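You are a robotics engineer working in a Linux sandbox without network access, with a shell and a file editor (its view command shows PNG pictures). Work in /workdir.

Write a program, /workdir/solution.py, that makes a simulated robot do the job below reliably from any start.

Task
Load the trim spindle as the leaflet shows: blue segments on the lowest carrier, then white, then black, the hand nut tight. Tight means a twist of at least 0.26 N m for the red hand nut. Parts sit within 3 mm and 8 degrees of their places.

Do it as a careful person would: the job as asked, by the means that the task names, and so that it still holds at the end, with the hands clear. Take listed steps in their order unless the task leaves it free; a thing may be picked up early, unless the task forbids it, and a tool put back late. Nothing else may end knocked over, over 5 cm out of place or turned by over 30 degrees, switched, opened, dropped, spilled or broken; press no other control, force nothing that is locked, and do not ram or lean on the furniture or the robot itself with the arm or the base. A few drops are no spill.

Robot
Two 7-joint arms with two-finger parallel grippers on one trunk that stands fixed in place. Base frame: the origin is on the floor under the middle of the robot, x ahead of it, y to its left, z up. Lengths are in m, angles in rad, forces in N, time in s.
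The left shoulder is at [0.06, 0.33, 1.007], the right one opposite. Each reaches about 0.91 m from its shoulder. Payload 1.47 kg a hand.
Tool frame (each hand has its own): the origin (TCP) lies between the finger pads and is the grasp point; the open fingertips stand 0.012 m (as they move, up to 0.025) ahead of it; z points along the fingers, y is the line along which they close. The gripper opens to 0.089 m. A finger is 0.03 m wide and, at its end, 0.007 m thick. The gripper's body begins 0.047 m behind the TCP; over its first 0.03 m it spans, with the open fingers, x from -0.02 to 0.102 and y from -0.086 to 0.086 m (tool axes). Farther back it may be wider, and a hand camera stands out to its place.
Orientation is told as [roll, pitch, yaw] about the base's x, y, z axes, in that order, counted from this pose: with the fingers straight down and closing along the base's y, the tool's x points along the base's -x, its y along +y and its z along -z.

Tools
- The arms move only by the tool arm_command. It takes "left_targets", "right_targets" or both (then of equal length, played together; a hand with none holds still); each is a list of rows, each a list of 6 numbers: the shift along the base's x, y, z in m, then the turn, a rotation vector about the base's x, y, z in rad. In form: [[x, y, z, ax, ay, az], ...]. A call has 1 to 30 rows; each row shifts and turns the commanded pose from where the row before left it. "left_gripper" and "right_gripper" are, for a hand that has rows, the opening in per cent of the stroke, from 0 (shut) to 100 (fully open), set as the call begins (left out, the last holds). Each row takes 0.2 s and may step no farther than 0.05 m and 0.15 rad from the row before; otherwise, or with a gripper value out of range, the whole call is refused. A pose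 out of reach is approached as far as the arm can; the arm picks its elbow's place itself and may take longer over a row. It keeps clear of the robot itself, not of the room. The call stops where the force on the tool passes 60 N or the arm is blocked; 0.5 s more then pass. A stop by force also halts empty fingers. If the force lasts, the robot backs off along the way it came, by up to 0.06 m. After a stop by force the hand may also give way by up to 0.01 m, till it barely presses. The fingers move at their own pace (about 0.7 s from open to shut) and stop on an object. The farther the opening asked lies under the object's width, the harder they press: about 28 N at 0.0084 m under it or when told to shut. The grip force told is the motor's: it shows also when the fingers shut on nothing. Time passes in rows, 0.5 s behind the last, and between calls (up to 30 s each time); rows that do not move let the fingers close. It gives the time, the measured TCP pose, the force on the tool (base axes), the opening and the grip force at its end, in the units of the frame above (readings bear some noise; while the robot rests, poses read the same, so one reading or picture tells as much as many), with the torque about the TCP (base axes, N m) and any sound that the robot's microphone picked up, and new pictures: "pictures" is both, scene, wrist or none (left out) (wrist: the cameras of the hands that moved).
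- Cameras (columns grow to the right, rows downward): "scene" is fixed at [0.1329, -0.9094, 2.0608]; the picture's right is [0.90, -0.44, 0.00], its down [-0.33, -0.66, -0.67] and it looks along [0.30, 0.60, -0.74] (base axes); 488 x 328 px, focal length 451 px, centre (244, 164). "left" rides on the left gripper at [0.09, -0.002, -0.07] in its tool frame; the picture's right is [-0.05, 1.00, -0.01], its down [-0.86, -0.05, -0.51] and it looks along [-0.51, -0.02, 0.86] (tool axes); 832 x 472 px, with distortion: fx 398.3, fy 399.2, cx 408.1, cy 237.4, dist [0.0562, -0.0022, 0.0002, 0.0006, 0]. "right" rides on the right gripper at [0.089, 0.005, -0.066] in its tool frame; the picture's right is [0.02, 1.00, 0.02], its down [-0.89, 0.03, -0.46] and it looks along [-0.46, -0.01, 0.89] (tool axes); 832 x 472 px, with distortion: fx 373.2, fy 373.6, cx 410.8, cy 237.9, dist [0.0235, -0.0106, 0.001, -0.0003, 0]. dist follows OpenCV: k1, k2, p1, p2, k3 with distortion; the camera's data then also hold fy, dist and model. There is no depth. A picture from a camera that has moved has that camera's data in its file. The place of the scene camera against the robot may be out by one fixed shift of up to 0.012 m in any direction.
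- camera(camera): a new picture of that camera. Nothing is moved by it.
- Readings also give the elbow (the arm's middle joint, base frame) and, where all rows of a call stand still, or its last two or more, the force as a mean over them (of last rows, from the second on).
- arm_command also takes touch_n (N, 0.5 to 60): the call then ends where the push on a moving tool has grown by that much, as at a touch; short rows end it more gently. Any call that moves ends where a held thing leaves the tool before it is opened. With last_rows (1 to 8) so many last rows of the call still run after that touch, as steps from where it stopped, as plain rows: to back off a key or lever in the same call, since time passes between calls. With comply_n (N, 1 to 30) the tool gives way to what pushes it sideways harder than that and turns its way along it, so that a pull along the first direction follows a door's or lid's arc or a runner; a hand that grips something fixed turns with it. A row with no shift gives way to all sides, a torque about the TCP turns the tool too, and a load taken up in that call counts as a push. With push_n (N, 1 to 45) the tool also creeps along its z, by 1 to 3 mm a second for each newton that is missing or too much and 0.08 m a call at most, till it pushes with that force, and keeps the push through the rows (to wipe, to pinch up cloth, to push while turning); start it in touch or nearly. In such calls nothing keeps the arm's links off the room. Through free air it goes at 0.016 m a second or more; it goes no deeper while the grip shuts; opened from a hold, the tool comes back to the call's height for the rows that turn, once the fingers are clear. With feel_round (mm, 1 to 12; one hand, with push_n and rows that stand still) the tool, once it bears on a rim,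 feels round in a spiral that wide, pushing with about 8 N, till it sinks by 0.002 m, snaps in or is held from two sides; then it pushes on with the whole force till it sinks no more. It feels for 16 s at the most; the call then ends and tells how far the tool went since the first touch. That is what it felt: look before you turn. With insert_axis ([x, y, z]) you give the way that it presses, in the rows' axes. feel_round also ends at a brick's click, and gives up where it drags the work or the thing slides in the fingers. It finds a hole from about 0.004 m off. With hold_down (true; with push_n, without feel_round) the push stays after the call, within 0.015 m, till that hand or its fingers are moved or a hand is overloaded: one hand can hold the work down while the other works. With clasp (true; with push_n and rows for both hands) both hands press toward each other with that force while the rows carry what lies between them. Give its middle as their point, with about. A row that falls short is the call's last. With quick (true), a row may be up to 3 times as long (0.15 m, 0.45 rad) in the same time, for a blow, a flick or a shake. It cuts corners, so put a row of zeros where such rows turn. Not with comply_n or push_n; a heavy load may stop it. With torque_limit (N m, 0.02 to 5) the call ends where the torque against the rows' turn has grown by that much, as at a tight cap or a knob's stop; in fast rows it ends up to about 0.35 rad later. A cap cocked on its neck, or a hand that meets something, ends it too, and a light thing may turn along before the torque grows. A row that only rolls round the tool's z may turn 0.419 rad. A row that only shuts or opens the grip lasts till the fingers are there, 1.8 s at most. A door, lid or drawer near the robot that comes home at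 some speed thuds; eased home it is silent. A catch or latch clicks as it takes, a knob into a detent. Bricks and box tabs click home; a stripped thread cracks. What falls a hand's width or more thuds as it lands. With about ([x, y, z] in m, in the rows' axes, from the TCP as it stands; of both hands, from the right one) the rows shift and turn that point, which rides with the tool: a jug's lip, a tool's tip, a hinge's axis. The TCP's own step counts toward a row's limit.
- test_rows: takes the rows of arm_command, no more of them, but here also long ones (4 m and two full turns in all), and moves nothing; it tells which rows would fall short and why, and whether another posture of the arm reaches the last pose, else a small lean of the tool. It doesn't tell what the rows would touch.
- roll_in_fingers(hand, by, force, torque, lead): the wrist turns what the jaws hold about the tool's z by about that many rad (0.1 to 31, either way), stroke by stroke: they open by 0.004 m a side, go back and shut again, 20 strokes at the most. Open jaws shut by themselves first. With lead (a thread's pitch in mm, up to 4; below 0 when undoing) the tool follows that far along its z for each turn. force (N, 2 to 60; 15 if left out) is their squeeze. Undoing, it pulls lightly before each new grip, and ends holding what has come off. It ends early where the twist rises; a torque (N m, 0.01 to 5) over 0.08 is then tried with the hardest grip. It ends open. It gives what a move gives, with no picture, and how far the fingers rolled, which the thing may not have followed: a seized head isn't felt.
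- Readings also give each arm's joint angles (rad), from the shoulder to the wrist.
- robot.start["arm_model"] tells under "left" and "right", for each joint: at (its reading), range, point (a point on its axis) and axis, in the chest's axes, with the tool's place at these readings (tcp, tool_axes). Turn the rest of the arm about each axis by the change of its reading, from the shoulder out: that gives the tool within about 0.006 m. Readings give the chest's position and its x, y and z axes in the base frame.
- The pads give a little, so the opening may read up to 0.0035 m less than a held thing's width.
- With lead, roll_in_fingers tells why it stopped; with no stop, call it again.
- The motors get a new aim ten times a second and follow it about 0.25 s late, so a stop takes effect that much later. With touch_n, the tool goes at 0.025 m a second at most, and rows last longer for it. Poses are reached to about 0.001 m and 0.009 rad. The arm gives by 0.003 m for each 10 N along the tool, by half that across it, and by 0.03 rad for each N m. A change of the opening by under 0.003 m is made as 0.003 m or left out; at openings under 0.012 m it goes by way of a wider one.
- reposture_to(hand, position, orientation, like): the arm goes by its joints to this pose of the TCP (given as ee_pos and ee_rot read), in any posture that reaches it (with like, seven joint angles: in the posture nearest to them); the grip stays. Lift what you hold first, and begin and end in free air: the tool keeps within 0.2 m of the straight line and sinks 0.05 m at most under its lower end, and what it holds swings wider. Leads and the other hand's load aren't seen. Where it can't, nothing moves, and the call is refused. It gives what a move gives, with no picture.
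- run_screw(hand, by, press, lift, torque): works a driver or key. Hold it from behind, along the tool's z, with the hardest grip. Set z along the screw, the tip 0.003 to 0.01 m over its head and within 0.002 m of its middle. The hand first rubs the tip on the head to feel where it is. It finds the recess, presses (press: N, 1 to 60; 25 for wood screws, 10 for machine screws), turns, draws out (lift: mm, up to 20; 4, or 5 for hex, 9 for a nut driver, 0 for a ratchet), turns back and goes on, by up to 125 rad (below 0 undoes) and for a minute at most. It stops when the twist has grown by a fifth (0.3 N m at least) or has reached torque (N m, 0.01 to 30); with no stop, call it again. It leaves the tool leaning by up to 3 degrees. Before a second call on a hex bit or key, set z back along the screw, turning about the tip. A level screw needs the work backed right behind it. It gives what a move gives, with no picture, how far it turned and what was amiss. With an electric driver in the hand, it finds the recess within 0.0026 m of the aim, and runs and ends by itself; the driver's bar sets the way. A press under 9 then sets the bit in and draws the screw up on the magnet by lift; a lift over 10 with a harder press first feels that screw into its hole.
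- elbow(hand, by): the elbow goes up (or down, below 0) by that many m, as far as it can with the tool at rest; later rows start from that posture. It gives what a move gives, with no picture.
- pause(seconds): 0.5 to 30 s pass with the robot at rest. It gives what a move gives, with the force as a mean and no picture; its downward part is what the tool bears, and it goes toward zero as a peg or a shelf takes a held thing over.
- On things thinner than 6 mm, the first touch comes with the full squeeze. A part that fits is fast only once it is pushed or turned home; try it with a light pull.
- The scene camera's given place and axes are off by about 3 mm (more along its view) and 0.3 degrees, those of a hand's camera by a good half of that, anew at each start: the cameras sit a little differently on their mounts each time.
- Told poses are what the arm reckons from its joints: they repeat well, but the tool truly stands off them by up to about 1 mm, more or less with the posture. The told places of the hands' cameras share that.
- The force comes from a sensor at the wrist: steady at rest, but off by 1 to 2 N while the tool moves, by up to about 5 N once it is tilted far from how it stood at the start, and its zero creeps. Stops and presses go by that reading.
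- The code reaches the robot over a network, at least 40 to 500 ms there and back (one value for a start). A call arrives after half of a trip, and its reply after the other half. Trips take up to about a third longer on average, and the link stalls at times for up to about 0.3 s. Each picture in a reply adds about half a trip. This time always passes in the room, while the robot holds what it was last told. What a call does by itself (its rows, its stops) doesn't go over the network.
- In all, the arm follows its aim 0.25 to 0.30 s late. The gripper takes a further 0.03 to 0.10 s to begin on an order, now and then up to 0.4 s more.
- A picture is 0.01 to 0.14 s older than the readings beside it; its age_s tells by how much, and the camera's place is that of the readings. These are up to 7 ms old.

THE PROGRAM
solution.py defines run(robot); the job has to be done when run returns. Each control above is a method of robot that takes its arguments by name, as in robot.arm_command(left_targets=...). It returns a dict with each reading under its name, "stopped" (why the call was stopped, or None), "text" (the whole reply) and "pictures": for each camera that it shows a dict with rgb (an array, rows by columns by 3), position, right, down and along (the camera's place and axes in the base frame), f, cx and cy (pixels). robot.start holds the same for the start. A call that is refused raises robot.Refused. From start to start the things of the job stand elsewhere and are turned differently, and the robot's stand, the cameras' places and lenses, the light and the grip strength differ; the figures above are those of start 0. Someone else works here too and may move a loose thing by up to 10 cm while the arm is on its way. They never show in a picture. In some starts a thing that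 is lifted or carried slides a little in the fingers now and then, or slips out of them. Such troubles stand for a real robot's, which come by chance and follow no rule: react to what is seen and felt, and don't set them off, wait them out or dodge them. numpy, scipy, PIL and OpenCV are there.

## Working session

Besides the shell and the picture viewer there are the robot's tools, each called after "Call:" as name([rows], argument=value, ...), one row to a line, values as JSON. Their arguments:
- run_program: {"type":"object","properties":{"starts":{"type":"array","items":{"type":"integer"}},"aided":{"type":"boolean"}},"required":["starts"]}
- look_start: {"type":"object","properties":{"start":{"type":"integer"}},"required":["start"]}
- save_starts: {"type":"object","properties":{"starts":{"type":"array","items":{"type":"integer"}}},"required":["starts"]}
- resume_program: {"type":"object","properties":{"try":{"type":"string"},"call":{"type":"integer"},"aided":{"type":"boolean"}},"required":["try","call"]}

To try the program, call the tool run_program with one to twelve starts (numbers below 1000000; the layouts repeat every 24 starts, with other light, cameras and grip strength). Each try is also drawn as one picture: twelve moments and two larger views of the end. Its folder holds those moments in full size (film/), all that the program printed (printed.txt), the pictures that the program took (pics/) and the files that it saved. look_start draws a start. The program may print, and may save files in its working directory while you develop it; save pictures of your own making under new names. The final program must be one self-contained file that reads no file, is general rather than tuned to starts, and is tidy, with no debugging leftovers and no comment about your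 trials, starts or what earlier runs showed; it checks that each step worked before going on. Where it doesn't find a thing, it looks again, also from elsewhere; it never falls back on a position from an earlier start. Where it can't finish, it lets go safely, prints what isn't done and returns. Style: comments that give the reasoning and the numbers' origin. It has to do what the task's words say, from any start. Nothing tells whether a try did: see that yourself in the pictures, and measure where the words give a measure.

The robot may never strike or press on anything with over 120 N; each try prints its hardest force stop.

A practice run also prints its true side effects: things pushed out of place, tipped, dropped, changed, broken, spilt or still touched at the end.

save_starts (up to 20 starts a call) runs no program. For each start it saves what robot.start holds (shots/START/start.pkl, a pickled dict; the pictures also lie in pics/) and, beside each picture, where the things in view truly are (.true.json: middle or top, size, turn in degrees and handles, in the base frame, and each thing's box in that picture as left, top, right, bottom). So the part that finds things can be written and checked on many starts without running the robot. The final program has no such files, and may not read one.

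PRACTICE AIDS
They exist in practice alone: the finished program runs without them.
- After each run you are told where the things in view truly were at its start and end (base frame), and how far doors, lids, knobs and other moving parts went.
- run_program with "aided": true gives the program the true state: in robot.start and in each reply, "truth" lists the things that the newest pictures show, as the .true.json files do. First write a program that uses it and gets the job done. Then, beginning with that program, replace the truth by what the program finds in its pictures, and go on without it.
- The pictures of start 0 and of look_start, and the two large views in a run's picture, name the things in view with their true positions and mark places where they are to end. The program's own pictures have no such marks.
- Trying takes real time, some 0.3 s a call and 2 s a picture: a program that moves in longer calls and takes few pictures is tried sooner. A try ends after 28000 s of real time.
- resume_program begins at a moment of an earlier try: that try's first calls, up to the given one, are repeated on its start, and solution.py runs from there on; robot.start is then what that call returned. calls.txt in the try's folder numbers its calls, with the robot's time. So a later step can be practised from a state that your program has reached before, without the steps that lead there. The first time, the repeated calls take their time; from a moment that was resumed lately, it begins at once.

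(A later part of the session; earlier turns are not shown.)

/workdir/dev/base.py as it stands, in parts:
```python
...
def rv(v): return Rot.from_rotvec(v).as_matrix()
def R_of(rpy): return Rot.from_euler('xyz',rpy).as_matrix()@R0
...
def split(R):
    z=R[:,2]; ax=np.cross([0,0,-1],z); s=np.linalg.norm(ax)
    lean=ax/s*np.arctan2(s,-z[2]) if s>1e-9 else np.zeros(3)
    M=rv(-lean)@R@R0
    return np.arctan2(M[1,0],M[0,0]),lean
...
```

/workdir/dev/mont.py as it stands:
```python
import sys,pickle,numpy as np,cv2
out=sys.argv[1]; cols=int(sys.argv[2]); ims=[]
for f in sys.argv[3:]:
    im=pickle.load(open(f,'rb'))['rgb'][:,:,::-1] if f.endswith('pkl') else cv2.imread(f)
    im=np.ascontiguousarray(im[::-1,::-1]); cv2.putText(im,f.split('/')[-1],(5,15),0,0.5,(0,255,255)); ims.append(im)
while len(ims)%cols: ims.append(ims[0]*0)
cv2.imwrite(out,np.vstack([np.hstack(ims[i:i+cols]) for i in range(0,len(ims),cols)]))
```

```bash
cd /workdir/runs/005_start0; sed -e "s/{'hardest.*//" -e 's/ T \[[^]]*\]//' printed.txt | awk '/^      err/{printf " %s\n",$0; e=1; next}{if(!e)printf "\n"; printf "%s",$0; e=0}' | sed 's/  */ /g; s/, /,/g' | cut -c1-330; python3 ../../dev/mont.py ../../dev/m1.png 2 grip100.pkl grip20.pkl gripside.pkl fing20.pkl stB1.pkl nutB1.pkl
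```

```text
 r [0.36,-0.4997,1.0352] [0.002,0.002,-1.996] F [0.4,0.2,0.6] w 0.0888 0.0 q [0.24,-0.57,-0.59,2.27,-0.31,1.37,-1.35] err mm [ 0. 0.3 -0.8] mrad [ 1. -3. 4.]
 l [0.5622,0.3413,0.8293] [0.0,-0.002,0.595] F [0.0,-0.3,0.2] w 0.0888 0.0 q [2.2,-0.51,-2.15,2.06,-0.56,0.86,-2.18] err mm [ 0.1 -0.2 0.1] mrad [ 1. -2. -5.]
 l [0.521,0.3482,0.829] [0.0,0.0,2.206] F [0.0,0.1,0.4] w 0.0888 0.1 q [2.34,-0.25,-2.37,2.25,-0.26,0.73,-0.78] err mm [ 0.2 -0.4 -0.2] mrad [0. 0. 6.]
 l [0.5132,0.3093,0.8287] [0.0,0.0,-2.585] F [0.1,-0.1,0.3] w 0.0888 0.1 q [2.56,-0.2,-2.51,2.28,-0.18,0.71,0.74] err mm [-0. -0.2 -0.5] mrad [ 0. 0. -2.]
 l [0.5525,0.3003,0.8295] [-0.002,0.0,-1.082] F [0.1,-0.3,0.0] w 0.0888 0.2 q [2.56,-0.34,-2.48,2.12,-0.3,0.78,2.33] err mm [0.8 1.1 0.3] mrad [-1. 2. 1.]
 l [0.5267,0.2728,0.8247] [0.0,0.349,-1.787] F [-0.5,0.2,-0.2] w 0.0888 0.0 q [2.63,-0.34,-2.34,2.18,-0.78,0.91,2.16] err mm [-0. 0.1 0.2] mrad [-1. 0. -4.]
 l [0.4849,0.3325,0.8237] [-0.002,0.354,3.004] F [-0.2,-0.1,-0.2] w 0.0888 0.1 q [2.04,0.04,-1.98,2.68,0.47,0.14,-0.53] err mm [-0.1 -0. -0.8] mrad [ 1. -4. 5.]
 l [0.5419,0.3792,0.8262] [0.005,0.349,1.496] F [0.4,-0.9,0.5] w 0.0888 0.0 q [2.0,-0.54,-2.16,2.07,-0.14,0.86,-1.76] err mm [0.1 0.8 1.7] mrad [ 1. 5. -6.]
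 l [0.5295,0.3126,0.8413] [-0.002,-0.452,1.006] F [-0.4,0.6,-0.4] w 0.0888 0.1 q [2.46,-0.19,-2.28,2.33,-0.93,0.72,-1.25] err mm [-0.6 -0. 0.5] mrad [ 1. -3. 5.]
 l [0.5297,0.3127,0.9916] [-0.007,-0.45,1.003] F [-0.2,0.5,-0.2] w 0.0888 0.0 q [2.42,0.22,-2.27,2.22,-0.3,0.9,-1.82] err mm [0.2 0.1 0.3] mrad [-4. -3. -5.]
 l [0.6531,0.2177,1.0039] [0.005,0.0,0.599] F [0.2,-0.2,0.5] w 0.0888 0.0 q [2.72,-0.63,-2.22,1.3,-0.5,1.45,-2.08] err mm [-0.1 -0.7 -0.1] mrad [ 4. 3. -1.]
 l [0.6887,0.2391,0.9016] [0.002,0.003,0.403] F [-0.2,0.3,0.1] w 0.0888 0.0 q [2.74,-0.8,-2.29,1.32,-0.6,1.28,-2.28] err mm [-0.7 0.2 -1.2] mrad [1. 4. 3.]
 l [0.666,0.249,0.9037] [-0.003,-0.004,1.998] F [0.1,-0.1,0.4] w 0.0888 0.1 q [2.73,-0.66,-2.4,1.48,-0.47,1.18,-0.74] err mm [0.4 0.8 0.9] mrad [ 5. -1. -2.]
 l [0.6558,0.2259,0.9025] [-0.001,-0.002,-2.782] F [0.4,-0.1,0.0] w 0.0888 0.1 q [2.75,-0.64,-2.39,1.51,-0.46,1.18,0.8] err mm [-0.5 0.1 -0.3] mrad [0. 2. 1.]
 l [0.6787,0.2148,0.9029] [0.0,0.002,-1.278] F [-0.2,-0.4,0.2] w 0.0888 0.1 q [2.79,-0.75,-2.35,1.36,-0.54,1.25,2.34] err mm [ 0.7 -0.1 0.1] mrad [2. 1. 5.]
 l [0.6781,0.2316,0.9269] [-0.001,0.0,0.841] F [-0.1,-0.4,0.5] w 0.0888 0.1 q [2.54,-1.07,-1.74,1.3,-1.04,1.55,-1.65] 
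 l [0.6783,0.235,0.9299] [-0.004,-0.002,0.288] F [0.2,0.0,0.1] w 0.0888 0.1 q [2.53,-1.1,-1.69,1.3,-1.09,1.59,-2.19] err mm [-0.8 1.1 -0.5] mrad [ -3. -3. -12.]
 l [0.6215,0.2156,0.9002] [-0.003,-0.601,0.305] F [-0.3,0.4,-0.4] w 0.0888 0.0 q [2.15,-0.88,-1.63,2.12,-1.63,1.1,-1.57] err mm [-1. -0.8 0.2] mrad [-2. -2. 3.]
 l [0.6221,0.2173,0.9996] [-0.004,-0.597,0.307] F [-0.1,0.2,-0.4] w 0.0888 0.1 q [2.06,-0.79,-1.43,2.02,-1.41,1.19,-1.74] err mm [ 0.6 1.7 -0.6] mrad [-2. 4. 1.]
 l [0.5005,0.1496,0.9855] [0.005,-0.005,1.567] F [-0.1,0.2,-0.1] w 0.0888 0.0 q [2.16,-0.72,-1.43,1.92,-0.72,1.41,-0.65] err mm [ 0.5 -0.4 -0.5] mrad [ 5. 5. -4.]
 r [0.5011,-0.1512,1.0356] [0.01,-1.004,1.558] F [0.1,0.8,-0.2] w 0.0888 0.0 q [0.24,-0.05,-0.26,2.15,1.05,1.31,1.12] err mm [ 1.1 -1.2 -0.4] mrad [ 4. 5. -4.]
grip l [0.5006,0.1497,0.9855] [0.005,-0.005,1.567] F [0.0,-0.1,0.1] w 0.0888 0.0 q [2.16,-0.72,-1.43,1.92,-0.72,1.41,-0.65] {'left_mean force': [0.03,-0.19,0.26],'right_mean force': [-0.12,0.93,-0.08]}
grip l [0.5,0.1488,0.9854] [0.005,-0.005,1.567] F [-0.2,0.0,0.2] w 0.062 0.0 q [2.16,-0.71,-1.43,1.92,-0.72,1.41,-0.65] {'left_mean force': [-0.07,-0.01,0.24],'right_mean force': [-0.12,0.97,-0.08]}
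grip l [0.5001,0.1488,0.9854] [0.005,-0.005,1.567] F [-0.2,0.1,0.3] w 0.0308 0.1 q [2.16,-0.71,-1.43,1.92,-0.72,1.41,-0.65] {'left_mean force': [-0.11,0.08,0.24],'right_mean force': [-0.1,1.0,-0.05]}
grip l [0.5001,0.1488,0.9854] [0.005,-0.005,1.567] F [-0.1,0.1,0.2] w 0.018 0.2 q [2.16,-0.71,-1.43,1.92,-0.72,1.41,-0.65] {'left_mean force': [-0.11,0.12,0.27],'right_mean force': [-0.08,0.99,-0.08]}
grip l [0.5001,0.1488,0.9854] [0.005,-0.005,1.567] F [-0.2,0.1,0.2] w 0.0 22.2 q [2.16,-0.71,-1.43,1.92,-0.72,1.41,-0.65] {'left_mean force': [-0.08,0.1,0.27],'right_mean force': [-0.1,1.02,-0.09]}
 l [0.5005,0.1508,0.9854] [0.0,0.003,-3.136] F [-0.3,0.2,0.0] w 0.018 0.0 q [2.06,-0.33,-1.53,1.97,-0.36,1.21,0.67] err mm [ 0.5 0.8 -0.6] mrad [ 0. -3. 6.]
 l [0.3922,0.4093,1.0243] [-0.007,0.006,2.26] F [-0.1,0.1,0.3] w 0.018 0.1 q [1.21,-1.09,-0.91,2.25,-0.79,1.7,-0.34] stopped in row 10 (left hand): the arm was blocked; the commanded pose is now the measured one {'the left forearm leant on something,up to 70 N': '','hardest press of base,trunk or arm so far': '70 N','stops so fa
 r [0.5482,-0.1032,0.9394] [0.002,0.031,-1.602] F [0.6,0.4,0.2] w 0.0888 0.1 q [0.42,0.24,0.0,1.83,0.03,1.06,-1.13] {'the left forearm leant on something,up to 25 N': '','hardest press of base,trunk or arm so far': '70 N','stops so far': 1}
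 r [0.5506,-0.1015,0.9367] [-0.004,0.0,-1.503] F [0.5,0.6,0.2] w 0.0888 0.1 q [0.43,0.26,0.01,1.8,-0.0,1.08,-1.2] err mm [ 0.6 -1.5 0.7] mrad [-0. 4. -3.]
 r [0.7115,-0.1207,0.7992] [0.002,0.002,-0.295] F [0.2,0.4,0.0] w 0.0888 0.2 q [0.22,0.95,0.14,1.1,-0.13,1.1,-2.48] err mm [-0.5 0.7 -1. ] mrad [2. 1. 5.]
 r [0.6663,-0.1492,0.7993] [-0.002,-0.002,-1.805] F [0.2,0.1,-0.3] w 0.0888 0.0 q [0.4,0.74,-0.15,1.47,0.12,0.94,-1.12] err mm [ 0.1 -1.5 -0.9] mrad [-1. 2. -5.]
 r [0.6363,-0.1038,0.8013] [0.007,-0.004,2.986] F [0.4,0.1,0.1] w 0.0888 0.1 q [0.71,0.74,-0.43,1.53,0.35,0.95,0.33] err mm [-0.5 0.1 1.1] mrad [-6. 5. 3.]
 r [0.6784,-0.0716,0.8013] [-0.005,0.004,1.477] F [0.5,0.3,0.2] w 0.0888 0.2 q [0.78,0.98,-0.63,1.2,0.57,1.13,1.79] err mm [ 0. -0.2 1.1] mrad [-4. -5. -6.]
 r [0.7048,-0.1162,0.8127] [0.003,-0.004,-0.705] F [0.6,0.5,0.1] w 0.0888 0.0 q [0.29,0.9,0.05,1.14,-0.05,1.09,-2.09] 
 r [0.7077,-0.1212,0.8131] [0.003,-0.003,-0.299] F [0.3,0.5,0.0] w 0.0888 0.1 q [0.23,0.91,0.13,1.13,-0.12,1.1,-2.48] err mm [ 1.2 -1.4 -0.9] mrad [ 2. -4. 1.]
 r [0.6721,-0.1086,0.8226] [0.002,-0.494,-0.299] F [0.3,1.1,0.1] w 0.0888 0.1 q [0.55,0.59,-0.17,1.81,-0.55,0.43,-1.96] err mm [0.6 0.3 1.1] mrad [3. 5. 2.]
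 r [0.6003,-0.1003,0.8355] [-0.003,-0.009,-1.503] F [0.4,0.7,-0.1] w 0.0888 0.0 q [0.5,0.54,-0.11,1.7,0.06,0.92,-1.28] err mm [ 0.3 -0.3 -0.5] mrad [-9. 2. -3.]
tracking
 r [0.6,-0.0991,0.8353] [0.0,0.0,-1.501] F [0.2,0.6,0.0] w 0.0888 0.1 q [0.5,0.54,-0.11,1.7,0.07,0.91,-1.28] err mm [ 0. 0.9 -0.7] mrad [ 0. 0. -1.]
 r [0.6002,-0.1005,0.8365] [0.0,0.0,-1.501] F [0.2,0.7,-0.1] w 0.0888 0.1 q [0.49,0.53,-0.11,1.7,0.07,0.91,-1.28] err mm [ 0.2 -0.5 0.5] mrad [ 0. 0. -1.]
 r [0.5991,-0.0997,0.835] [0.0,0.0,-1.492] F [0.3,0.6,-0.1] w 0.0888 0.0 q [0.49,0.53,-0.1,1.71,0.07,0.9,-1.29] err mm [-0.9 0.3 -1. ] mrad [0. 0. 8.]
 r [0.6008,-0.1,0.8367] [0.002,0.0,-1.501] F [0.4,0.7,-0.2] w 0.0888 0.0 q [0.49,0.53,-0.11,1.7,0.07,0.91,-1.28] err mm [0.8 0. 0.7] mrad [ 0. -2. -1.]
 r [0.6008,-0.0998,0.8313] [0.0,0.0,-1.501] F [0.7,0.6,0.0] w 0.0888 0.1 q [0.49,0.54,-0.1,1.7,0.07,0.9,-1.28] 
 r [0.601,-0.0999,0.8271] [0.002,0.0,-1.501] F [0.3,0.6,0.1] w 0.0888 0.1 q [0.49,0.55,-0.1,1.71,0.07,0.89,-1.28] 
 r [0.6009,-0.0998,0.8217] [0.0,0.0,-1.501] F [0.6,0.6,0.0] w 0.0888 0.0 q [0.49,0.56,-0.1,1.71,0.07,0.88,-1.28] 
 r [0.6005,-0.1005,0.8164] [0.0,0.0,-1.501] F [0.5,0.4,0.0] w 0.0888 0.0 q [0.49,0.56,-0.1,1.72,0.07,0.87,-1.28] 
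 r [0.6003,-0.1,0.8167] [0.0,0.0,-1.501] F [0.6,0.4,0.1] w 0.0888 0.0 q [0.49,0.56,-0.1,1.72,0.07,0.86,-1.28] 
 r [0.6014,-0.1006,0.8167] [0.0,0.0,-1.501] F [0.6,0.5,0.1] w 0.0888 0.0 q [0.49,0.56,-0.1,1.71,0.07,0.87,-1.28] 
 r [0.6019,-0.1001,0.8167] [0.002,0.0,-1.501] F [0.5,0.6,0.3] w 0.0888 0.0 q [0.49,0.57,-0.1,1.71,0.07,0.87,-1.28] 
 r [0.6017,-0.0999,0.8164] [0.0,0.0,-1.501] F [0.3,0.7,0.4] w 0.0888 0.0 q [0.49,0.57,-0.1,1.71,0.07,0.87,-1.28] 
 r [0.6027,-0.1001,0.8167] [0.002,0.0,-1.501] F [0.5,0.8,0.4] w 0.0888 0.0 q [0.49,0.57,-0.1,1.7,0.07,0.87,-1.28] 
 r [0.6026,-0.1001,0.8164] [0.0,0.0,-1.501] F [0.5,1.0,0.5] w 0.0888 0.1 q [0.49,0.57,-0.1,1.71,0.07,0.87,-1.28] 
 r [0.6017,-0.0998,0.8162] [0.0,0.0,-1.501] F [0.3,0.7,0.6] w 0.0888 0.1 q [0.49,0.57,-0.1,1.71,0.07,0.87,-1.28] 
 r [0.6023,-0.0987,0.8166] [0.002,0.0,-1.501] F [0.3,0.6,0.3] w 0.0888 0.0 q [0.49,0.57,-0.1,1.7,0.07,0.87,-1.28] 
 r [0.6021,-0.0988,0.8164] [0.0,0.0,-1.501] F [0.2,0.7,0.4] w 0.0888 0.1 q [0.49,0.57,-0.1,1.7,0.07,0.87,-1.28] 
 r [0.6022,-0.0988,0.8164] [0.0,0.0,-1.501] F [0.2,0.6,0.5] w 0.0888 0.0 q [0.49,0.57,-0.1,1.7,0.07,0.87,-1.28] 
 r [0.6022,-0.0988,0.8164] [0.0,0.0,-1.501] F [0.1,0.8,0.2] w 0.0888 0.1 q [0.49,0.57,-0.1,1.7,0.07,0.87,-1.28] 
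 r [0.6022,-0.0988,0.8164] [0.0,0.0,-1.501] F [0.3,0.5,0.5] w 0.0888 0.2 q [0.49,0.57,-0.1,1.7,0.07,0.87,-1.28] 
 r [0.6022,-0.0988,0.8164] [0.0,0.0,-1.501] F [0.4,0.5,0.4] w 0.0888 0.1 q [0.49,0.57,-0.1,1.7,0.07,0.87,-1.28] 
 r [0.6017,-0.0997,0.8165] [0.0,0.0,-1.501] F [0.2,0.6,0.3] w 0.0888 0.1 q [0.49,0.57,-0.1,1.71,0.07,0.87,-1.28] 
 r [0.6028,-0.1001,0.8167] [0.002,0.0,-1.501] F [0.2,0.7,0.5] w 0.0888 0.1 q [0.48,0.57,-0.1,1.7,0.07,0.87,-1.28] 
 r [0.6026,-0.1001,0.8165] [0.0,0.0,-1.501] F [0.2,0.6,0.3] w 0.0888 0.0 q [0.49,0.57,-0.1,1.71,0.07,0.87,-1.28] 
 r [0.602,-0.101,0.8163] [0.0,0.0,-1.501] F [0.4,0.8,0.2] w 0.0888 0.2 q [0.48,0.57,-0.1,1.71,0.07,0.87,-1.29] 
 r [0.6021,-0.1009,0.8164] [0.0,0.0,-1.501] F [0.4,0.5,0.3] w 0.0888 0.1 q [0.48,0.57,-0.1,1.71,0.07,0.87,-1.29] {'left_mean force': [0.04,-0.24,0.1],'right_mean force': [0.45,0.46,0.26],'hardest press of base,trunk or arm so far': '70 N','stops so far': 1}
```

View /workdir/dev/m1.png

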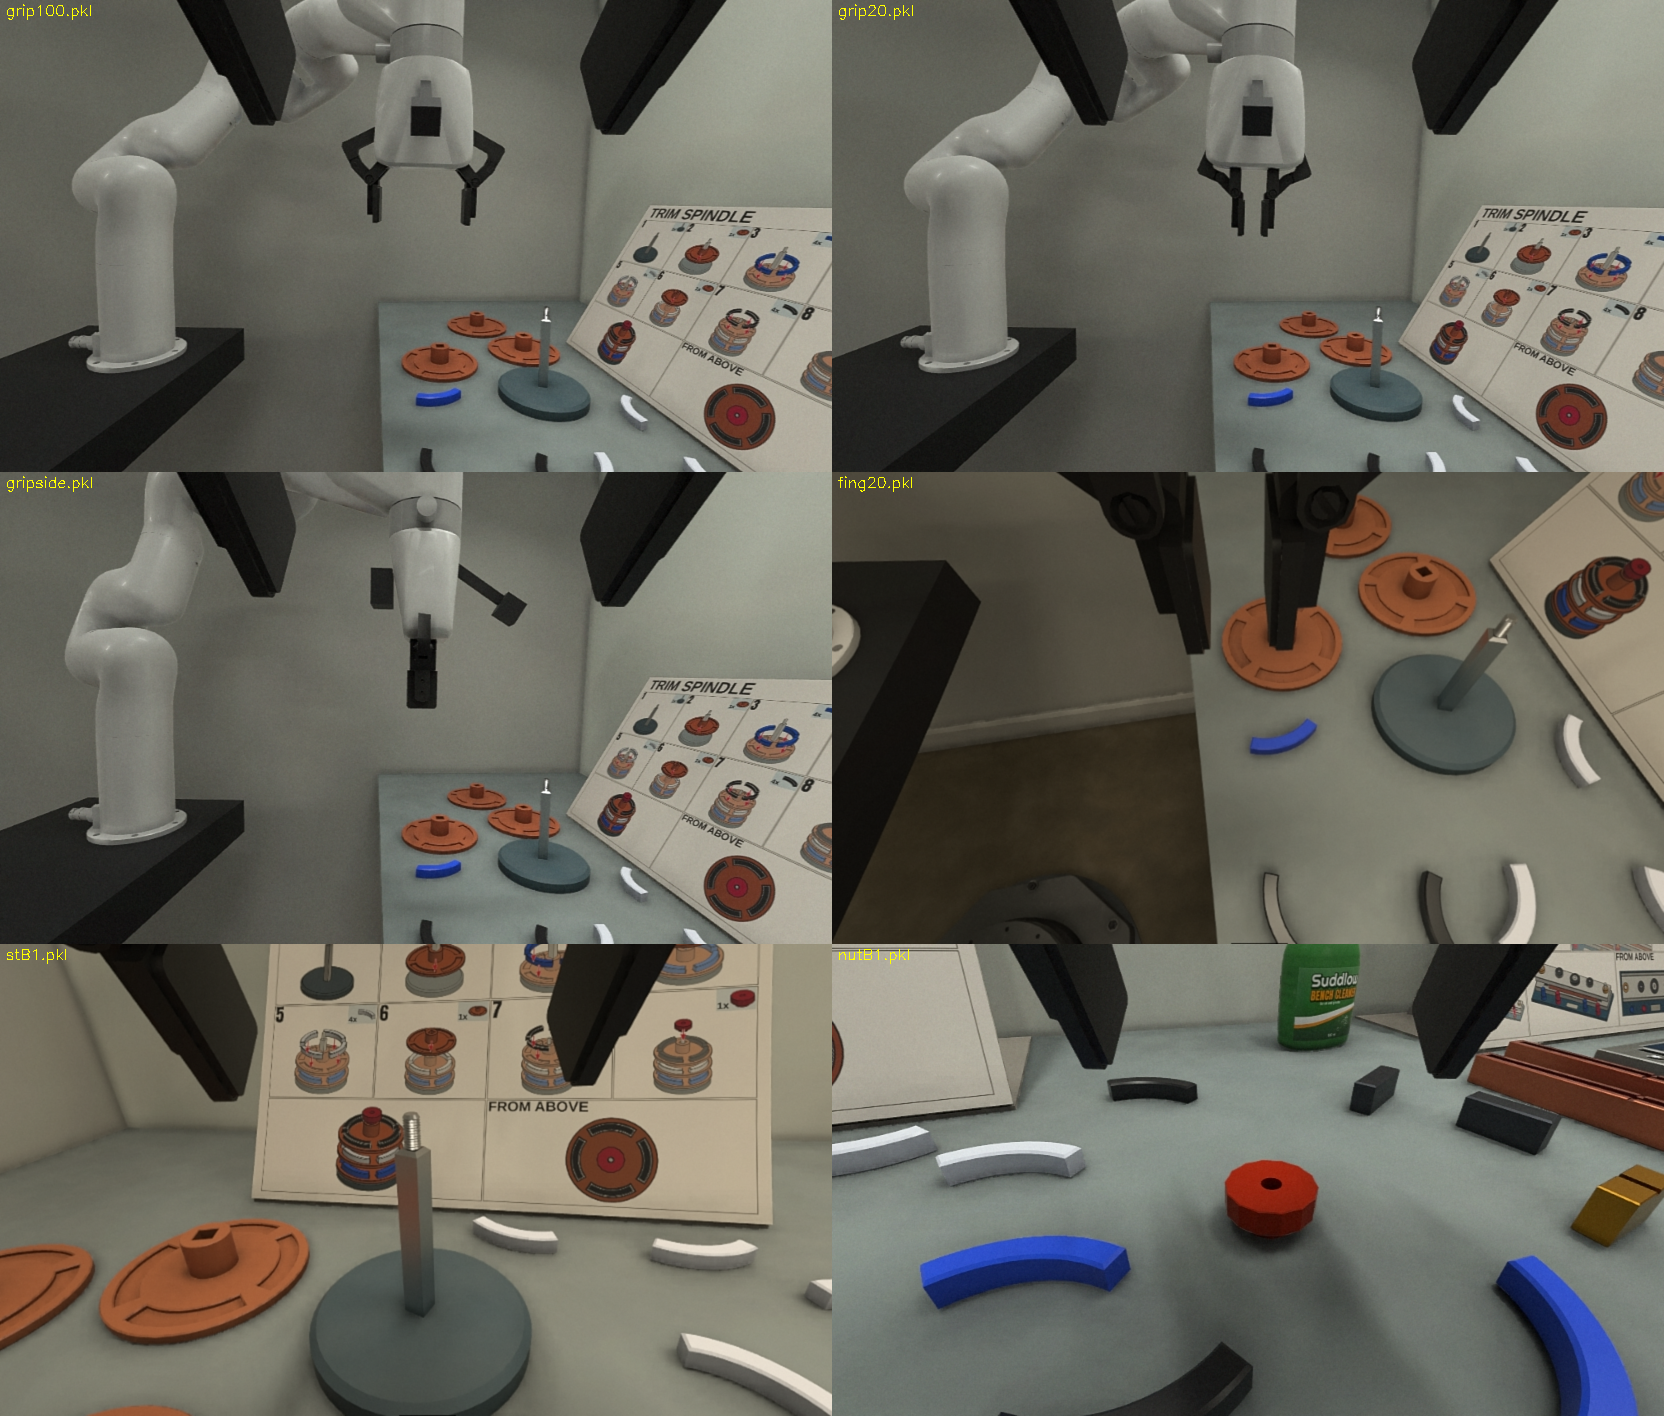

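```bash
cd /workdir; cat > dev/cam.py <<'E'
import numpy as np, cv2, pickle
def load(f): return pickle.load(open(f,'rb'))
def proj(P,X):
    R=np.array([P['right'],P['down'],P['along']]); c=(np.atleast_2d(X)-P['position'])@R.T
    K=np.array([[P['f'],0,P['cx']],[0,P.get('fy',P['f']),P['cy']],[0,0,1]])
    return cv2.projectPoints(c,np.zeros(3),np.zeros(3),K,np.array(P.get('dist',np.zeros(5)),float))[0][:,0]
def crop(P,X,r,out=540):
    u=proj(P,X)[0]; im=cv2.getRectSubPix(P['rgb'][:,:,::-1].copy(),(2*r,2*r),(float(round(u[0]))+.5,float(round(u[1]))+.5))
    return cv2.convertScaleAbs(cv2.resize(im,(out,out),interpolation=cv2.INTER_CUBIC)[::-1,::-1],alpha=1.4)
E
cd dev; python3 - <<'E'
from cam import *
d='../runs/005_start0/'
ims=[crop(load(d+'carB1.pkl'),[0.538,0.325,0.76],60),crop(load(d+'carC0.pkl'),[0.52,0.29,0.74],90),crop(load(d+'stA0.pkl'),[0.673,0.232,0.845],55),
crop(load(d+'stB1.pkl'),[0.673,0.232,0.845],45),crop(load(d+'nutA1.pkl'),[0.678,-0.11,0.75],65),crop(load(d+'nutB1.pkl'),[0.673,-0.035,0.743],100)]
cv2.imwrite('m1.png',np.vstack([np.hstack(ims[:3]),np.hstack(ims[3:])]))
P=load(d+'grip100.pkl')
def back(P,u,v,z):
    K=np.array([[P['f'],0,P['cx']],[0,P.get('fy',P['f']),P['cy']],[0,0,1]])
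    n=cv2.undistortPoints(np.array([[[u,v]]],float),K,np.array(P.get('dist',np.zeros(5)),float))[0,0]
    r=n[0]*P['right']+n[1]*P['down']+P['along']; return P['position']+r*(z-P['position'][2])/r[2]
for n,(u,v) in dict(corner=(380,303),front=(382,470),backc=(590,301),leafL=(567,345)).items(): print(n,back(P,831-u,471-v,0.736))
P=load(d+'fing20.pkl')
for n,(u,v) in dict(sk1=(905-832,755-472),sk2=(1195-832,712-472)).items(): print(n,back(P,831-u,471-v,0.0))
P=load(d+'stB1.pkl')
for n,(u,v) in dict(l1=(253,1200-944),l2=(772,1225-944),wallc=(128,1128-944),wall2=(0,1165-944)).items(): print(n,back(P,831-u,471-v,0.736))
E
grep -n "leant" ../runs/005_start0/printed.txt | cut -c1-100; ls ../runs/005_start0/film
```

```text
corner [0.41237065 0.67490731 0.736     ]
front [0.47010272 0.08754279 0.736     ]
backc [0.97948727 0.74445228 0.736     ]
leafL [0.78481156 0.41975011 0.736     ]
sk1 [-0.47177587  0.58821543  0.        ]
sk2 [0.33347207 0.67677369 0.        ]
l1 [0.78603685 0.42563732 0.736     ]
l2 [0.83396295 0.00704974 0.736     ]
wallc [0.94250458 0.74578796 0.736     ]
wall2 [0.8031375  0.76035241 0.736     ]
49: l [0.3922, 0.4093, 1.0243] [-0.007, 0.006, 2.26] F [-0.1, 0.1, 0.3] T [-0.02, 0.0, 0.0] w 0.018 
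51: r [0.5482, -0.1032, 0.9394] [0.002, 0.031, -1.602] F [0.6, 0.4, 0.2] T [-0.06, 0.09, 0.0] w 0.08
00_0s.png
01_13s.png
02_27s.png
03_40s.png
04_54s.png
05_69s.png
06_74s.png
07_93s.png
08_106s.png
09_121s.png
10_135s.png
11_149s.png
```

View /workdir/dev/m1.png

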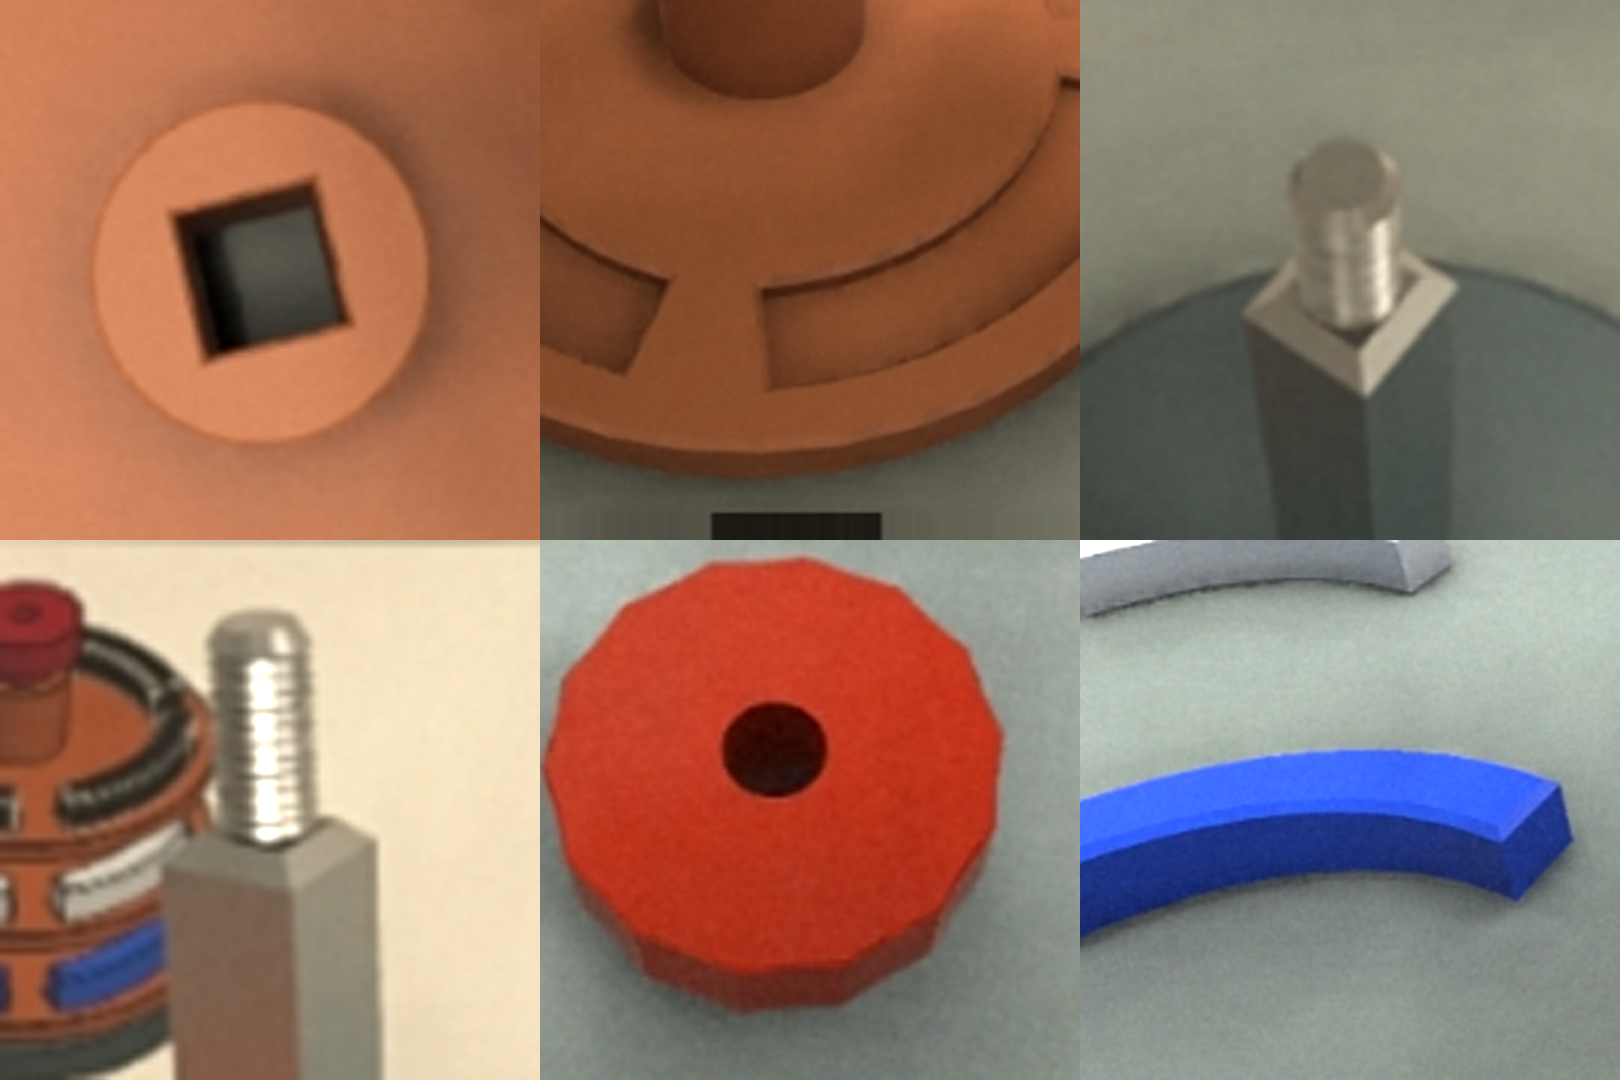

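```bash
cd /workdir/dev; cat > meas.py <<'E'
"""offline: bundle fit of shapes with free dimensions"""
import numpy as np, cv2, pickle, sys
from scipy.spatial.transform import Rotation as Rot
from base import R_of, rv
from cam import load
def arc(r,z,a0=0,a1=2*np.pi,n=60):
    a=a0+(a1-a0)*(np.arange(n)+.5)/n
    return np.c_[r*np.cos(a),r*np.sin(a),np.full(n,z),-np.sin(a),np.cos(a),0*a]
def line(p,q,n=6):
    p,q=np.array(p,float),np.array(q,float); t=np.linspace(.18,.82,n)[:,None]
    return np.c_[p+(q-p)*t,np.tile((q-p)/np.linalg.norm(q-p),(n,1))]
def pol(r,a,z): return [r*np.cos(a),r*np.sin(a),z]
def square(h,z,n=6): return np.vstack([line(pol(h*2**.5,np.pi/4+k*np.pi/2,z),pol(h*2**.5,np.pi/4+(k+1)*np.pi/2,z),n) for k in range(4)])
def limbs(r,z0,z1,eye,n=6):
    a=np.arctan2(eye[1],eye[0]); b=np.arccos(min(1,r/np.hypot(*eye[:2])))
    return np.vstack([line(pol(r,a+s*b,z0),pol(r,a+s*b,z1),n) for s in(1,-1)])
def carrier(d,eye):
    E=[arc(d['R'],0,n=100),arc(d['R'],d['T'],n=100),arc(d['rh'],d['T'],n=30),arc(d['rh'],d['H'],n=40),square(d['b'],d['H']),limbs(d['rh'],d['T'],d['H'],eye)]
    for k in range(4):
        c=k*np.pi/2+np.radians(d['off']); h=np.radians(d['ang']); h2=np.radians(d['ang2'])
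        for z in(d['T'],d['F']):
            E+=[arc(d['ri'],z,c-h*.95,c+h*.95,16),arc(d['ro'],z,c-h*.95,c+h*.95,16)]+[line(pol(d['ri'],c+s*h2,z),pol(d['ro'],c+s*h,z)) for s in(1,-1)]
    def inside(X):
        r=np.hypot(X[...,0],X[...,1]); z=X[...,2]; a=abs((np.degrees(np.arctan2(X[...,1],X[...,0]))-d['off']+45)%90-45)
        return (z>0)&(((r<d['R'])&(z<d['T'])&~((r>d['ri'])&(r<d['ro'])&(a<d['ang'])&(z>d['F'])))|((r<d['rh']-.05)&(z<d['H'])))&(abs(X[...,:2]).max(-1)>d['b'])
    return np.vstack(E),inside
def stand(d,eye):
    E=[arc(d['R'],0,n=80),arc(d['R'],d['T1'],n=80),arc(d['R2'],d['T'],n=80),square(d['b'],d['T']),square(d['b'],d['P1']),square(d['b2'],d['P']),limbs(d['rs'],d['P'],d['H']-1,eye),arc(d['rt'],d['H'],n=16)]
    E+=[line(pol(d['b']*2**.5,np.pi/4+k*np.pi/2,d['T']),pol(d['b']*2**.5,np.pi/4+k*np.pi/2,d['P1']),20) for k in range(4)]
    def inside(X):
        r=np.hypot(X[...,0],X[...,1]); z=X[...,2]; m=abs(X[...,:2]).max(-1)
        return (z>0)&((z<d['T'])&(r<np.interp(z,[d['T1'],d['T']],[d['R'],d['R2']]))|(z<d['P'])&(m<np.interp(z,[d['P1'],d['P']],[d['b'],d['b2']]))|(z<d['H'])&(r<np.interp(z,[d['H']-1,d['H']],[d['rs']-.05,d['rt']])))
    return np.vstack(E),inside
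def segment(d,eye):
    h=np.radians(d['ang']); c=d['c']; H=d['H']; E=[]
    for ri,ro,z,dh in((d['ri'],d['ro'],0,0),(d['ri'],d['ro'],H-d['cz'],0),(d['ri']+c,d['ro']-c,H,c/50)):
        E+=[arc(ri,z,-h*.93,h*.93,20),arc(ro,z,-h*.93,h*.93,20)]+[line(pol(ri,s*(h-dh),z),pol(ro,s*(h-dh),z)) for s in(1,-1)]
    E+=[line(pol(r,s*h,0),pol(r,s*h,H-d['cz'])) for r in(d['ri'],d['ro']) for s in(1,-1)]
    def inside(X):
        r=np.hypot(X[...,0],X[...,1]); z=X[...,2]; a=abs(np.arctan2(X[...,1],X[...,0])); m=np.interp(z,[H-d['cz'],H],[0,c])
        return (z>0)&(z<H)&(r>d['ri']+m)&(r<d['ro']-m)&(a<h-m/50)
    return np.vstack(E),inside
def nut(d,eye):
    E=[arc(d['R'],d['H'],n=42),arc(d['R'],d['K'],n=42),arc(d['rh'],d['H'],n=16),arc(d['rc'],0,n=30),limbs(d['R'],d['K'],d['H'],eye),limbs(d['rc'],0,d['K'],eye)]
    def inside(X):
        r=np.hypot(X[...,0],X[...,1]); z=X[...,2]
        return (z>0)&(z<d['H'])&(r>d['rh'])&(r<np.where(z>d['K'],d['R'],d['rc'])-.05)
    return np.vstack(E),inside
def pose(P,v):
    h=P['hand']; Rt=R_of(P['state'][h+'_ee_rot']); R=np.array([P['right'],P['down'],P['along']])
    n=P['name']
    return P['position']+Rt@np.array([v[h+k] for k in'xyz'])*1e-3+np.array([v[n+k] for k in 'xyz'])*1e-3, rv(np.array([v[h+k]+v[n+k] for k in'abc'])*1e-3)@R, 1+v[h+'f']*1e-3
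def project(P,cam,X):
    c=(X-cam[0])@cam[1].T; x,y=c[:,0]/c[:,2],c[:,1]/c[:,2]; k1,k2,p1,p2,k3=P['dist']; r=x*x+y*y; g=1+k1*r+k2*r*r
    return np.c_[P['cx']+cam[2]*P['f']*(x*g+2*p1*x*y+p2*(r+2*x*x)),P['cy']+cam[2]*P['fy']*(y*g+p1*(r+2*y*y)+2*p2*x*y)]
def model(P,v,objs,full=False):
    cam=pose(P,v); X=[];T=[];ins=[]
    for n,f in objs:
        if n not in P['objs']: continue
        d={k.split('.')[1]:x for k,x in v.items() if k.startswith(f.__name__+'.')}
        R=rv([0,0,np.radians(v[n+'w'])]); p=np.array([v[n+'x'],v[n+'y'],v[P['hand']+'z0']])*1e-3
        E,i=f(d,(cam[0]-p)@R*1e3); X.append(E[:,:3]@R.T*1e-3+p); T.append(E[:,3:]@R.T); ins.append((i,p,R))
    X,T=np.vstack(X),np.vstack(T); uv=project(P,cam,X)
    if not full: return uv
    t=project(P,cam,X+T*1e-4)-uv; t/=np.linalg.norm(t,axis=1)[:,None]
    ray=cam[0]-X; ray/=np.linalg.norm(ray,axis=1)[:,None]; S=X[:,None]+ray[:,None]*np.geomspace(.0003,.14,70)[:,None]
    vis=(uv[:,0]>8)&(uv[:,0]<824)&(uv[:,1]>8)&(uv[:,1]<464)
    for i,p,R in ins: vis&=~i((S-p)@R*1e3).any(1)
    h=P['hand']; L=(S-P['state'][h+'_ee_pos'])@R_of(P['state'][h+'_ee_rot']); w=P['state'][h+'_width']/2
    vis&=~((abs(L[...,0])<.018)&(abs(L[...,1])>w-.003)&(abs(L[...,1])<w+.016)&(L[...,2]<.016)).any(1)
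    return uv,np.c_[-t[:,1],t[:,0]],vis
def peaks(P,uv,n,W):
    s=np.arange(-W,W+.1,.5); t=np.c_[n[:,1],-n[:,0]]; pr=0
    for o in(-1.2,0,1.2):
        g=(uv[:,None]+n[:,None]*s[:,None]+o*t[:,None]).astype(np.float32); pr=pr+cv2.remap(P['im'],g[...,0],g[...,1],cv2.INTER_CUBIC)/3
    g=np.linalg.norm(pr[:,2:]-pr[:,:-2],axis=2); a,b,c=g[:,:-2],g[:,1:-1],g[:,2:]; pk=(b>a)&(b>=c)
    return s[2:-2]+.25*np.where(pk,(a-c)/(a-2*b+c-1e-9),0), pk*b**2/(b**2+36)*(b>3)
def bundle(views,objs,v,prior,sig=(8,6,4,3,2,1.5,1,.7,.6,.6,.6),first=None):
    for P in views:
        for k in 'xyz': v.setdefault(P['name']+k,0); prior[P['name']+k]=.1
        for k in 'abc': v.setdefault(P['name']+k,0); prior[P['name']+k]=.5
    v0=dict(v)
    for it,sg in enumerate(sig):
        keys=[k for k in prior if sg<=4 or '.' not in k]
        A=np.diag([1/prior[k]**2 for k in keys])*1.; b=A@np.array([v0[k]-v[k] for k in keys]); res=[]
        for P in views:
            uv,n,vis=model(P,v,objs,True); t,s=peaks(P,uv[vis],n[vis],3*sg+2)
            w=s*np.exp(-t**2/2/sg**2); W=w.sum(1); e=(w*t).sum(1)/(W+1e-9); W=W/(W+.3)
            J=np.zeros((vis.sum(),len(keys)))
            for j,k in enumerate(keys):
                if k.startswith('@') and not k.startswith(P['name']): continue
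                J[:,j]=((model(P,{**v,k:v[k]+.01},objs)-uv)*n).sum(1)[vis]/.01
            A+=J.T@(J*W[:,None])/(2*sg)**2; b+=J.T@(W*e)/(2*sg)**2; res.append((W.mean(),np.sqrt((W*e*e).sum()/W.sum())))
        for k,x in zip(keys,np.linalg.solve(A,b)): v[k]+=x
    print(np.round(res,2).tolist()); sd=np.sqrt(np.diag(np.linalg.inv(A)))
    print(', '.join(f'{k}={v[k]:.2f}({s:.2f})' for k,s in zip(keys,sd) if k[0]!='@'))
    print('view offs',[np.round([v[P['name']+k] for k in 'xyzabc'],2).tolist() for P in views])
def views_of(d,spec):
    out=[]
    for n,o in spec:
        P=load(d+n+'.pkl'); P['name']='@'+n+'_'; P['objs']=o; P['im']=cv2.GaussianBlur(P['rgb'].astype(np.float32),(0,0),.6); out.append(P)
    return out
def draw(views,objs,v,f,Z=3):
    ims=[]
    for P in views:
        uv,n,vis=model(P,v,objs,True); im=cv2.resize(P['rgb'][:,:,::-1],None,fx=Z,fy=Z,interpolation=cv2.INTER_CUBIC)
        for u in uv[vis]: cv2.circle(im,tuple(np.round((u+.5)*Z-.5).astype(int).tolist()),1,(0,255,0),-1)
        c=(uv[vis].min(0)+uv[vis].max(0))/2*Z; ims.append(cv2.getRectSubPix(im,(800,700),tuple(np.round(c)+.5)))
    cv2.imwrite(f,np.hstack(ims))
def camv(v,prior,h):
    for k in 'xyz': v[h+k]=0; prior[h+k]=3
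    for k in 'abc': v[h+k]=0; prior[h+k]=6
    v[h+'f']=0; prior[h+'f']=5; v[h+'z0']=736; prior[h+'z0']=1
def dims(v,prior,n,**d):
    for k,x in d.items(): v[f'{n}.{k}']=x; prior[f'{n}.{k}']=2
def obj(v,prior,n,x,y,w):
    for k,a in zip('xyw',(x,y,w)): v[n+k]=a; prior[n+k]=5
if __name__=='__main__':
    D='../runs/005_start0/'
    v={};pr={}; camv(v,pr,'left')
    dims(v,pr,'carrier',R=61,T=6,F=3.5,rh=14,H=31.5,b=6,ri=42,ro=55,ang=36,ang2=36,off=0); obj(v,pr,'c',538,325,-87)
    V=views_of(D,[(n,'c') for n in 'carA0 carA1 carA2 carA3 carB0 carB1 carB2 carC0'.split()])
    O=[('c',carrier),('s',stand)]
    bundle(V,O,v,pr)
    dims(v,pr,'stand',R=59,R2=56,T1=11,T=14,b=5.4,b2=3.7,P1=104,P=106,rs=3,rt=2.3,H=124); obj(v,pr,'s',673,232,-106)
    V+=views_of(D,[(n,'s') for n in 'stA0 stA1 stA2 stA3 stB0 stB1 st_far'.split()])
    bundle(V,O,v,pr,sig=(4,3,3,2,2,1.5,1,1,.7,.6,.6)); draw([V[0],V[-2]],O,v,'m1.png',2); pickle.dump(v,open('v_left.pkl','wb'))
E
time python3 meas.py; python3 - <<'E'
import pickle,numpy as np
from base import R_of
for s in range(0,24,2):
    d=pickle.load(open(f'../shots/{s}/start.pkl','rb'))
    o=[]
    for h in('left','right'):
        P=d['pictures'][h]; R=R_of(d[h+'_ee_rot'])
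        o+=[np.round(d[h+'_joint angles'],1).tolist(),np.round((P['position']-d[h+'_ee_pos'])@R*1e3).tolist(),np.round(P['along']@R,2).tolist(),P['f']]
    print(s,*o)
E
```

```text
[[0.64, 0.42], [0.66, 0.42], [0.61, 0.45], [0.57, 0.45], [0.64, 0.43], [0.66, 0.37], [0.68, 0.37], [0.6, 0.48]]
leftx=-0.73(0.53), lefty=-0.78(0.22), leftz=0.60(1.28), lefta=-0.10(1.02), leftb=0.24(1.51), leftc=0.50(2.41), leftf=-2.85(3.05), leftz0=737.25(0.30), carrier.R=60.02(0.52), carrier.T=4.88(0.23), carrier.F=4.51(0.24), carrier.rh=14.25(0.13), carrier.H=29.90(0.32), carrier.b=6.22(0.07), carrier.ri=41.01(0.36), carrier.ro=53.59(0.47), carrier.ang=37.03(0.09), carrier.ang2=38.77(0.12), carrier.off=0.26(0.76), cx=537.99(0.05), cy=324.66(0.05), cw=-87.03(0.77)
view offs [[-0.05, 0.04, -0.03, -0.2, -0.3, -0.12], [0.01, 0.03, -0.04, 0.0, 0.13, -0.02], [-0.13, 0.09, 0.01, 0.33, 0.65, 0.11], [0.03, -0.01, 0.01, 0.16, -0.08, -0.04], [0.05, -0.03, 0.04, -0.03, -0.19, -0.02], [0.05, -0.11, 0.02, -0.22, -0.39, -0.04], [-0.02, 0.05, 0.06, 0.32, -0.16, -0.01], [0.07, -0.06, -0.08, -0.38, 0.34, 0.15]]
[[0.63, 0.43], [0.65, 0.43], [0.61, 0.45], [0.56, 0.45], [0.64, 0.43], [0.67, 0.36], [0.69, 0.35], [0.6, 0.48], [0.63, 0.25], [0.64, 0.26], [0.68, 0.26], [0.67, 0.26], [0.66, 0.23], [0.69, 0.25], [0.66, 0.25]]
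leftx=0.09(0.31), lefty=-0.84(0.14), leftz=-0.47(0.67), lefta=1.76(0.75), leftb=-0.44(0.95), leftc=1.84(1.44), leftf=-0.65(2.60), leftz0=737.16(0.26), carrier.R=60.38(0.29), carrier.T=4.91(0.21), carrier.F=4.52(0.22), carrier.rh=14.34(0.08), carrier.H=29.96(0.25), carrier.b=6.26(0.05), carrier.ri=41.22(0.20), carrier.ro=53.92(0.26), carrier.ang=37.02(0.09), carrier.ang2=38.82(0.12), carrier.off=0.31(0.75), cx=537.97(0.05), cy=324.64(0.05), cw=-86.99(0.76), stand.R=58.79(0.26), stand.R2=54.78(0.24), stand.T1=10.98(0.34), stand.T=14.95(0.31), stand.b=5.90(0.04), stand.b2=3.98(0.08), stand.P1=105.13(0.35), stand.P=107.40(0.37), stand.rs=3.70(0.07), stand.rt=2.88(0.06), stand.H=122.84(0.39), sx=672.76(0.07), sy=231.53(0.06), sw=-106.29(0.41)
view offs [[-0.05, 0.04, -0.06, -0.39, -0.36, -0.2], [0.01, 0.03, -0.09, -0.06, 0.15, -0.07], [-0.16, 0.12, 0.0, 0.35, 0.83, 0.13], [0.02, -0.01, -0.0, 0.11, -0.03, -0.06], [0.04, -0.03, 0.1, -0.13, -0.12, -0.01], [0.08, -0.15, 0.06, -0.34, -0.46, -0.03], [-0.03, 0.05, 0.11, 0.35, -0.26, 0.01], [0.1, -0.05, -0.14, -0.57, 0.34, 0.19], [-0.03, 0.02, 0.0, -0.18, -0.12, -0.01], [-0.03, 0.07, 0.02, 0.41, -0.12, -0.07], [0.02, 0.03, -0.0, 0.07, 0.15, 0.05], [0.07, -0.08, 0.06, 0.54, -0.11, 0.03], [0.01, -0.02, -0.01, -0.01, 0.06, -0.01], [-0.03, -0.06, -0.05, -0.31, 0.3, 0.1], [0.01, 0.04, -0.01, 0.17, -0.26, -0.04]]
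0 [1.3, -0.6, -0.9, 2.2, -0.5, 1.4, -2.6] [91.0, -1.0, -70.0] [-0.51, -0.02, 0.86] 398.3 [1.0, -0.2, -0.5, 2.1, -0.1, 1.2, -2.6] [89.0, 4.0, -66.0] [-0.46, -0.01, 0.89] 373.2
2 [0.8, -0.4, -0.4, 2.2, -0.2, 1.4, -2.7] [89.0, 6.0, -68.0] [-0.55, -0.01, 0.83] 417.9 [0.6, -0.2, 0.1, 2.0, 0.0, 1.3, -2.5] [86.0, -0.0, -65.0] [-0.58, 0.04, 0.81] 358.0
4 [0.5, -0.1, 0.0, 2.0, 0.0, 1.2, -2.6] [88.0, 3.0, -66.0] [-0.55, -0.03, 0.83] 359.0 [1.4, -0.7, -1.1, 2.0, -0.7, 1.5, -2.7] [91.0, 2.0, -67.0] [-0.47, 0.05, 0.88] 358.0
6 [0.8, -0.2, -0.3, 2.0, -0.1, 1.3, -2.6] [87.0, -3.0, -64.0] [-0.54, -0.07, 0.84] 419.9 [1.1, -0.5, -0.7, 2.2, -0.3, 1.3, -2.5] [84.0, -4.0, -64.0] [-0.48, -0.0, 0.88] 364.9
8 [1.3, -0.5, -0.7, 2.0, -0.3, 1.5, -2.5] [90.0, -4.0, -68.0] [-0.46, -0.05, 0.89] 357.3 [1.2, -0.2, -0.6, 2.0, -0.1, 1.3, -2.6] [90.0, 4.0, -66.0] [-0.59, -0.01, 0.81] 364.9
10 [0.9, -0.3, -0.4, 2.0, -0.1, 1.4, -2.6] [85.0, -0.0, -65.0] [-0.53, -0.05, 0.85] 456.7 [1.7, -0.6, -0.9, 2.0, -0.5, 1.5, -2.3] [89.0, -2.0, -66.0] [-0.55, 0.05, 0.84] 428.7
12 [-1.1, -0.7, 0.8, 2.1, 0.4, 1.5, 2.7] [88.0, 5.0, -67.0] [-0.5, 0.07, 0.86] 447.6 [0.5, -0.1, 0.1, 2.0, 0.0, 1.2, -2.6] [87.0, -7.0, -64.0] [-0.58, 0.03, 0.81] 394.5
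14 [-1.6, -0.3, 1.3, 1.9, 0.3, 1.4, 2.8] [90.0, -3.0, -66.0] [-0.52, -0.04, 0.86] 439.2 [0.5, 0.1, 0.2, 1.6, -0.0, 1.5, -2.5] [87.0, -1.0, -69.0] [-0.46, -0.04, 0.89] 435.2
16 [0.6, -0.1, -0.1, 2.1, -0.0, 1.1, -2.6] [92.0, 5.0, -67.0] [-0.58, 0.02, 0.81] 361.9 [1.1, -0.4, -0.6, 2.0, -0.2, 1.4, -2.6] [91.0, -2.0, -65.0] [-0.5, 0.04, 0.86] 459.3
18 [1.2, -0.6, -0.7, 2.1, -0.4, 1.5, -2.5] [87.0, 4.0, -68.0] [-0.51, -0.07, 0.86] 388.8 [1.0, -0.4, -0.4, 2.1, -0.2, 1.5, -2.4] [90.0, 0.0, -69.0] [-0.51, -0.06, 0.86] 432.5
20 [1.0, -0.5, -0.4, 2.1, -0.2, 1.5, -2.4] [84.0, 7.0, -65.0] [-0.53, 0.03, 0.84] 407.7 [1.1, -0.4, -0.7, 2.2, -0.3, 1.3, -2.5] [88.0, 5.0, -66.0] [-0.52, 0.02, 0.85] 419.0
22 [1.7, -0.8, -1.2, 1.9, -0.7, 1.6, -2.6] [85.0, -0.0, -69.0] [-0.53, 0.03, 0.85] 393.7 [0.7, -0.2, -0.1, 2.0, -0.0, 1.4, -2.5] [86.0, -6.0, -66.0] [-0.46, -0.05, 0.89] 430.4
real	0m9.038s
user	0m17.498s
sys	0m0.168s
```

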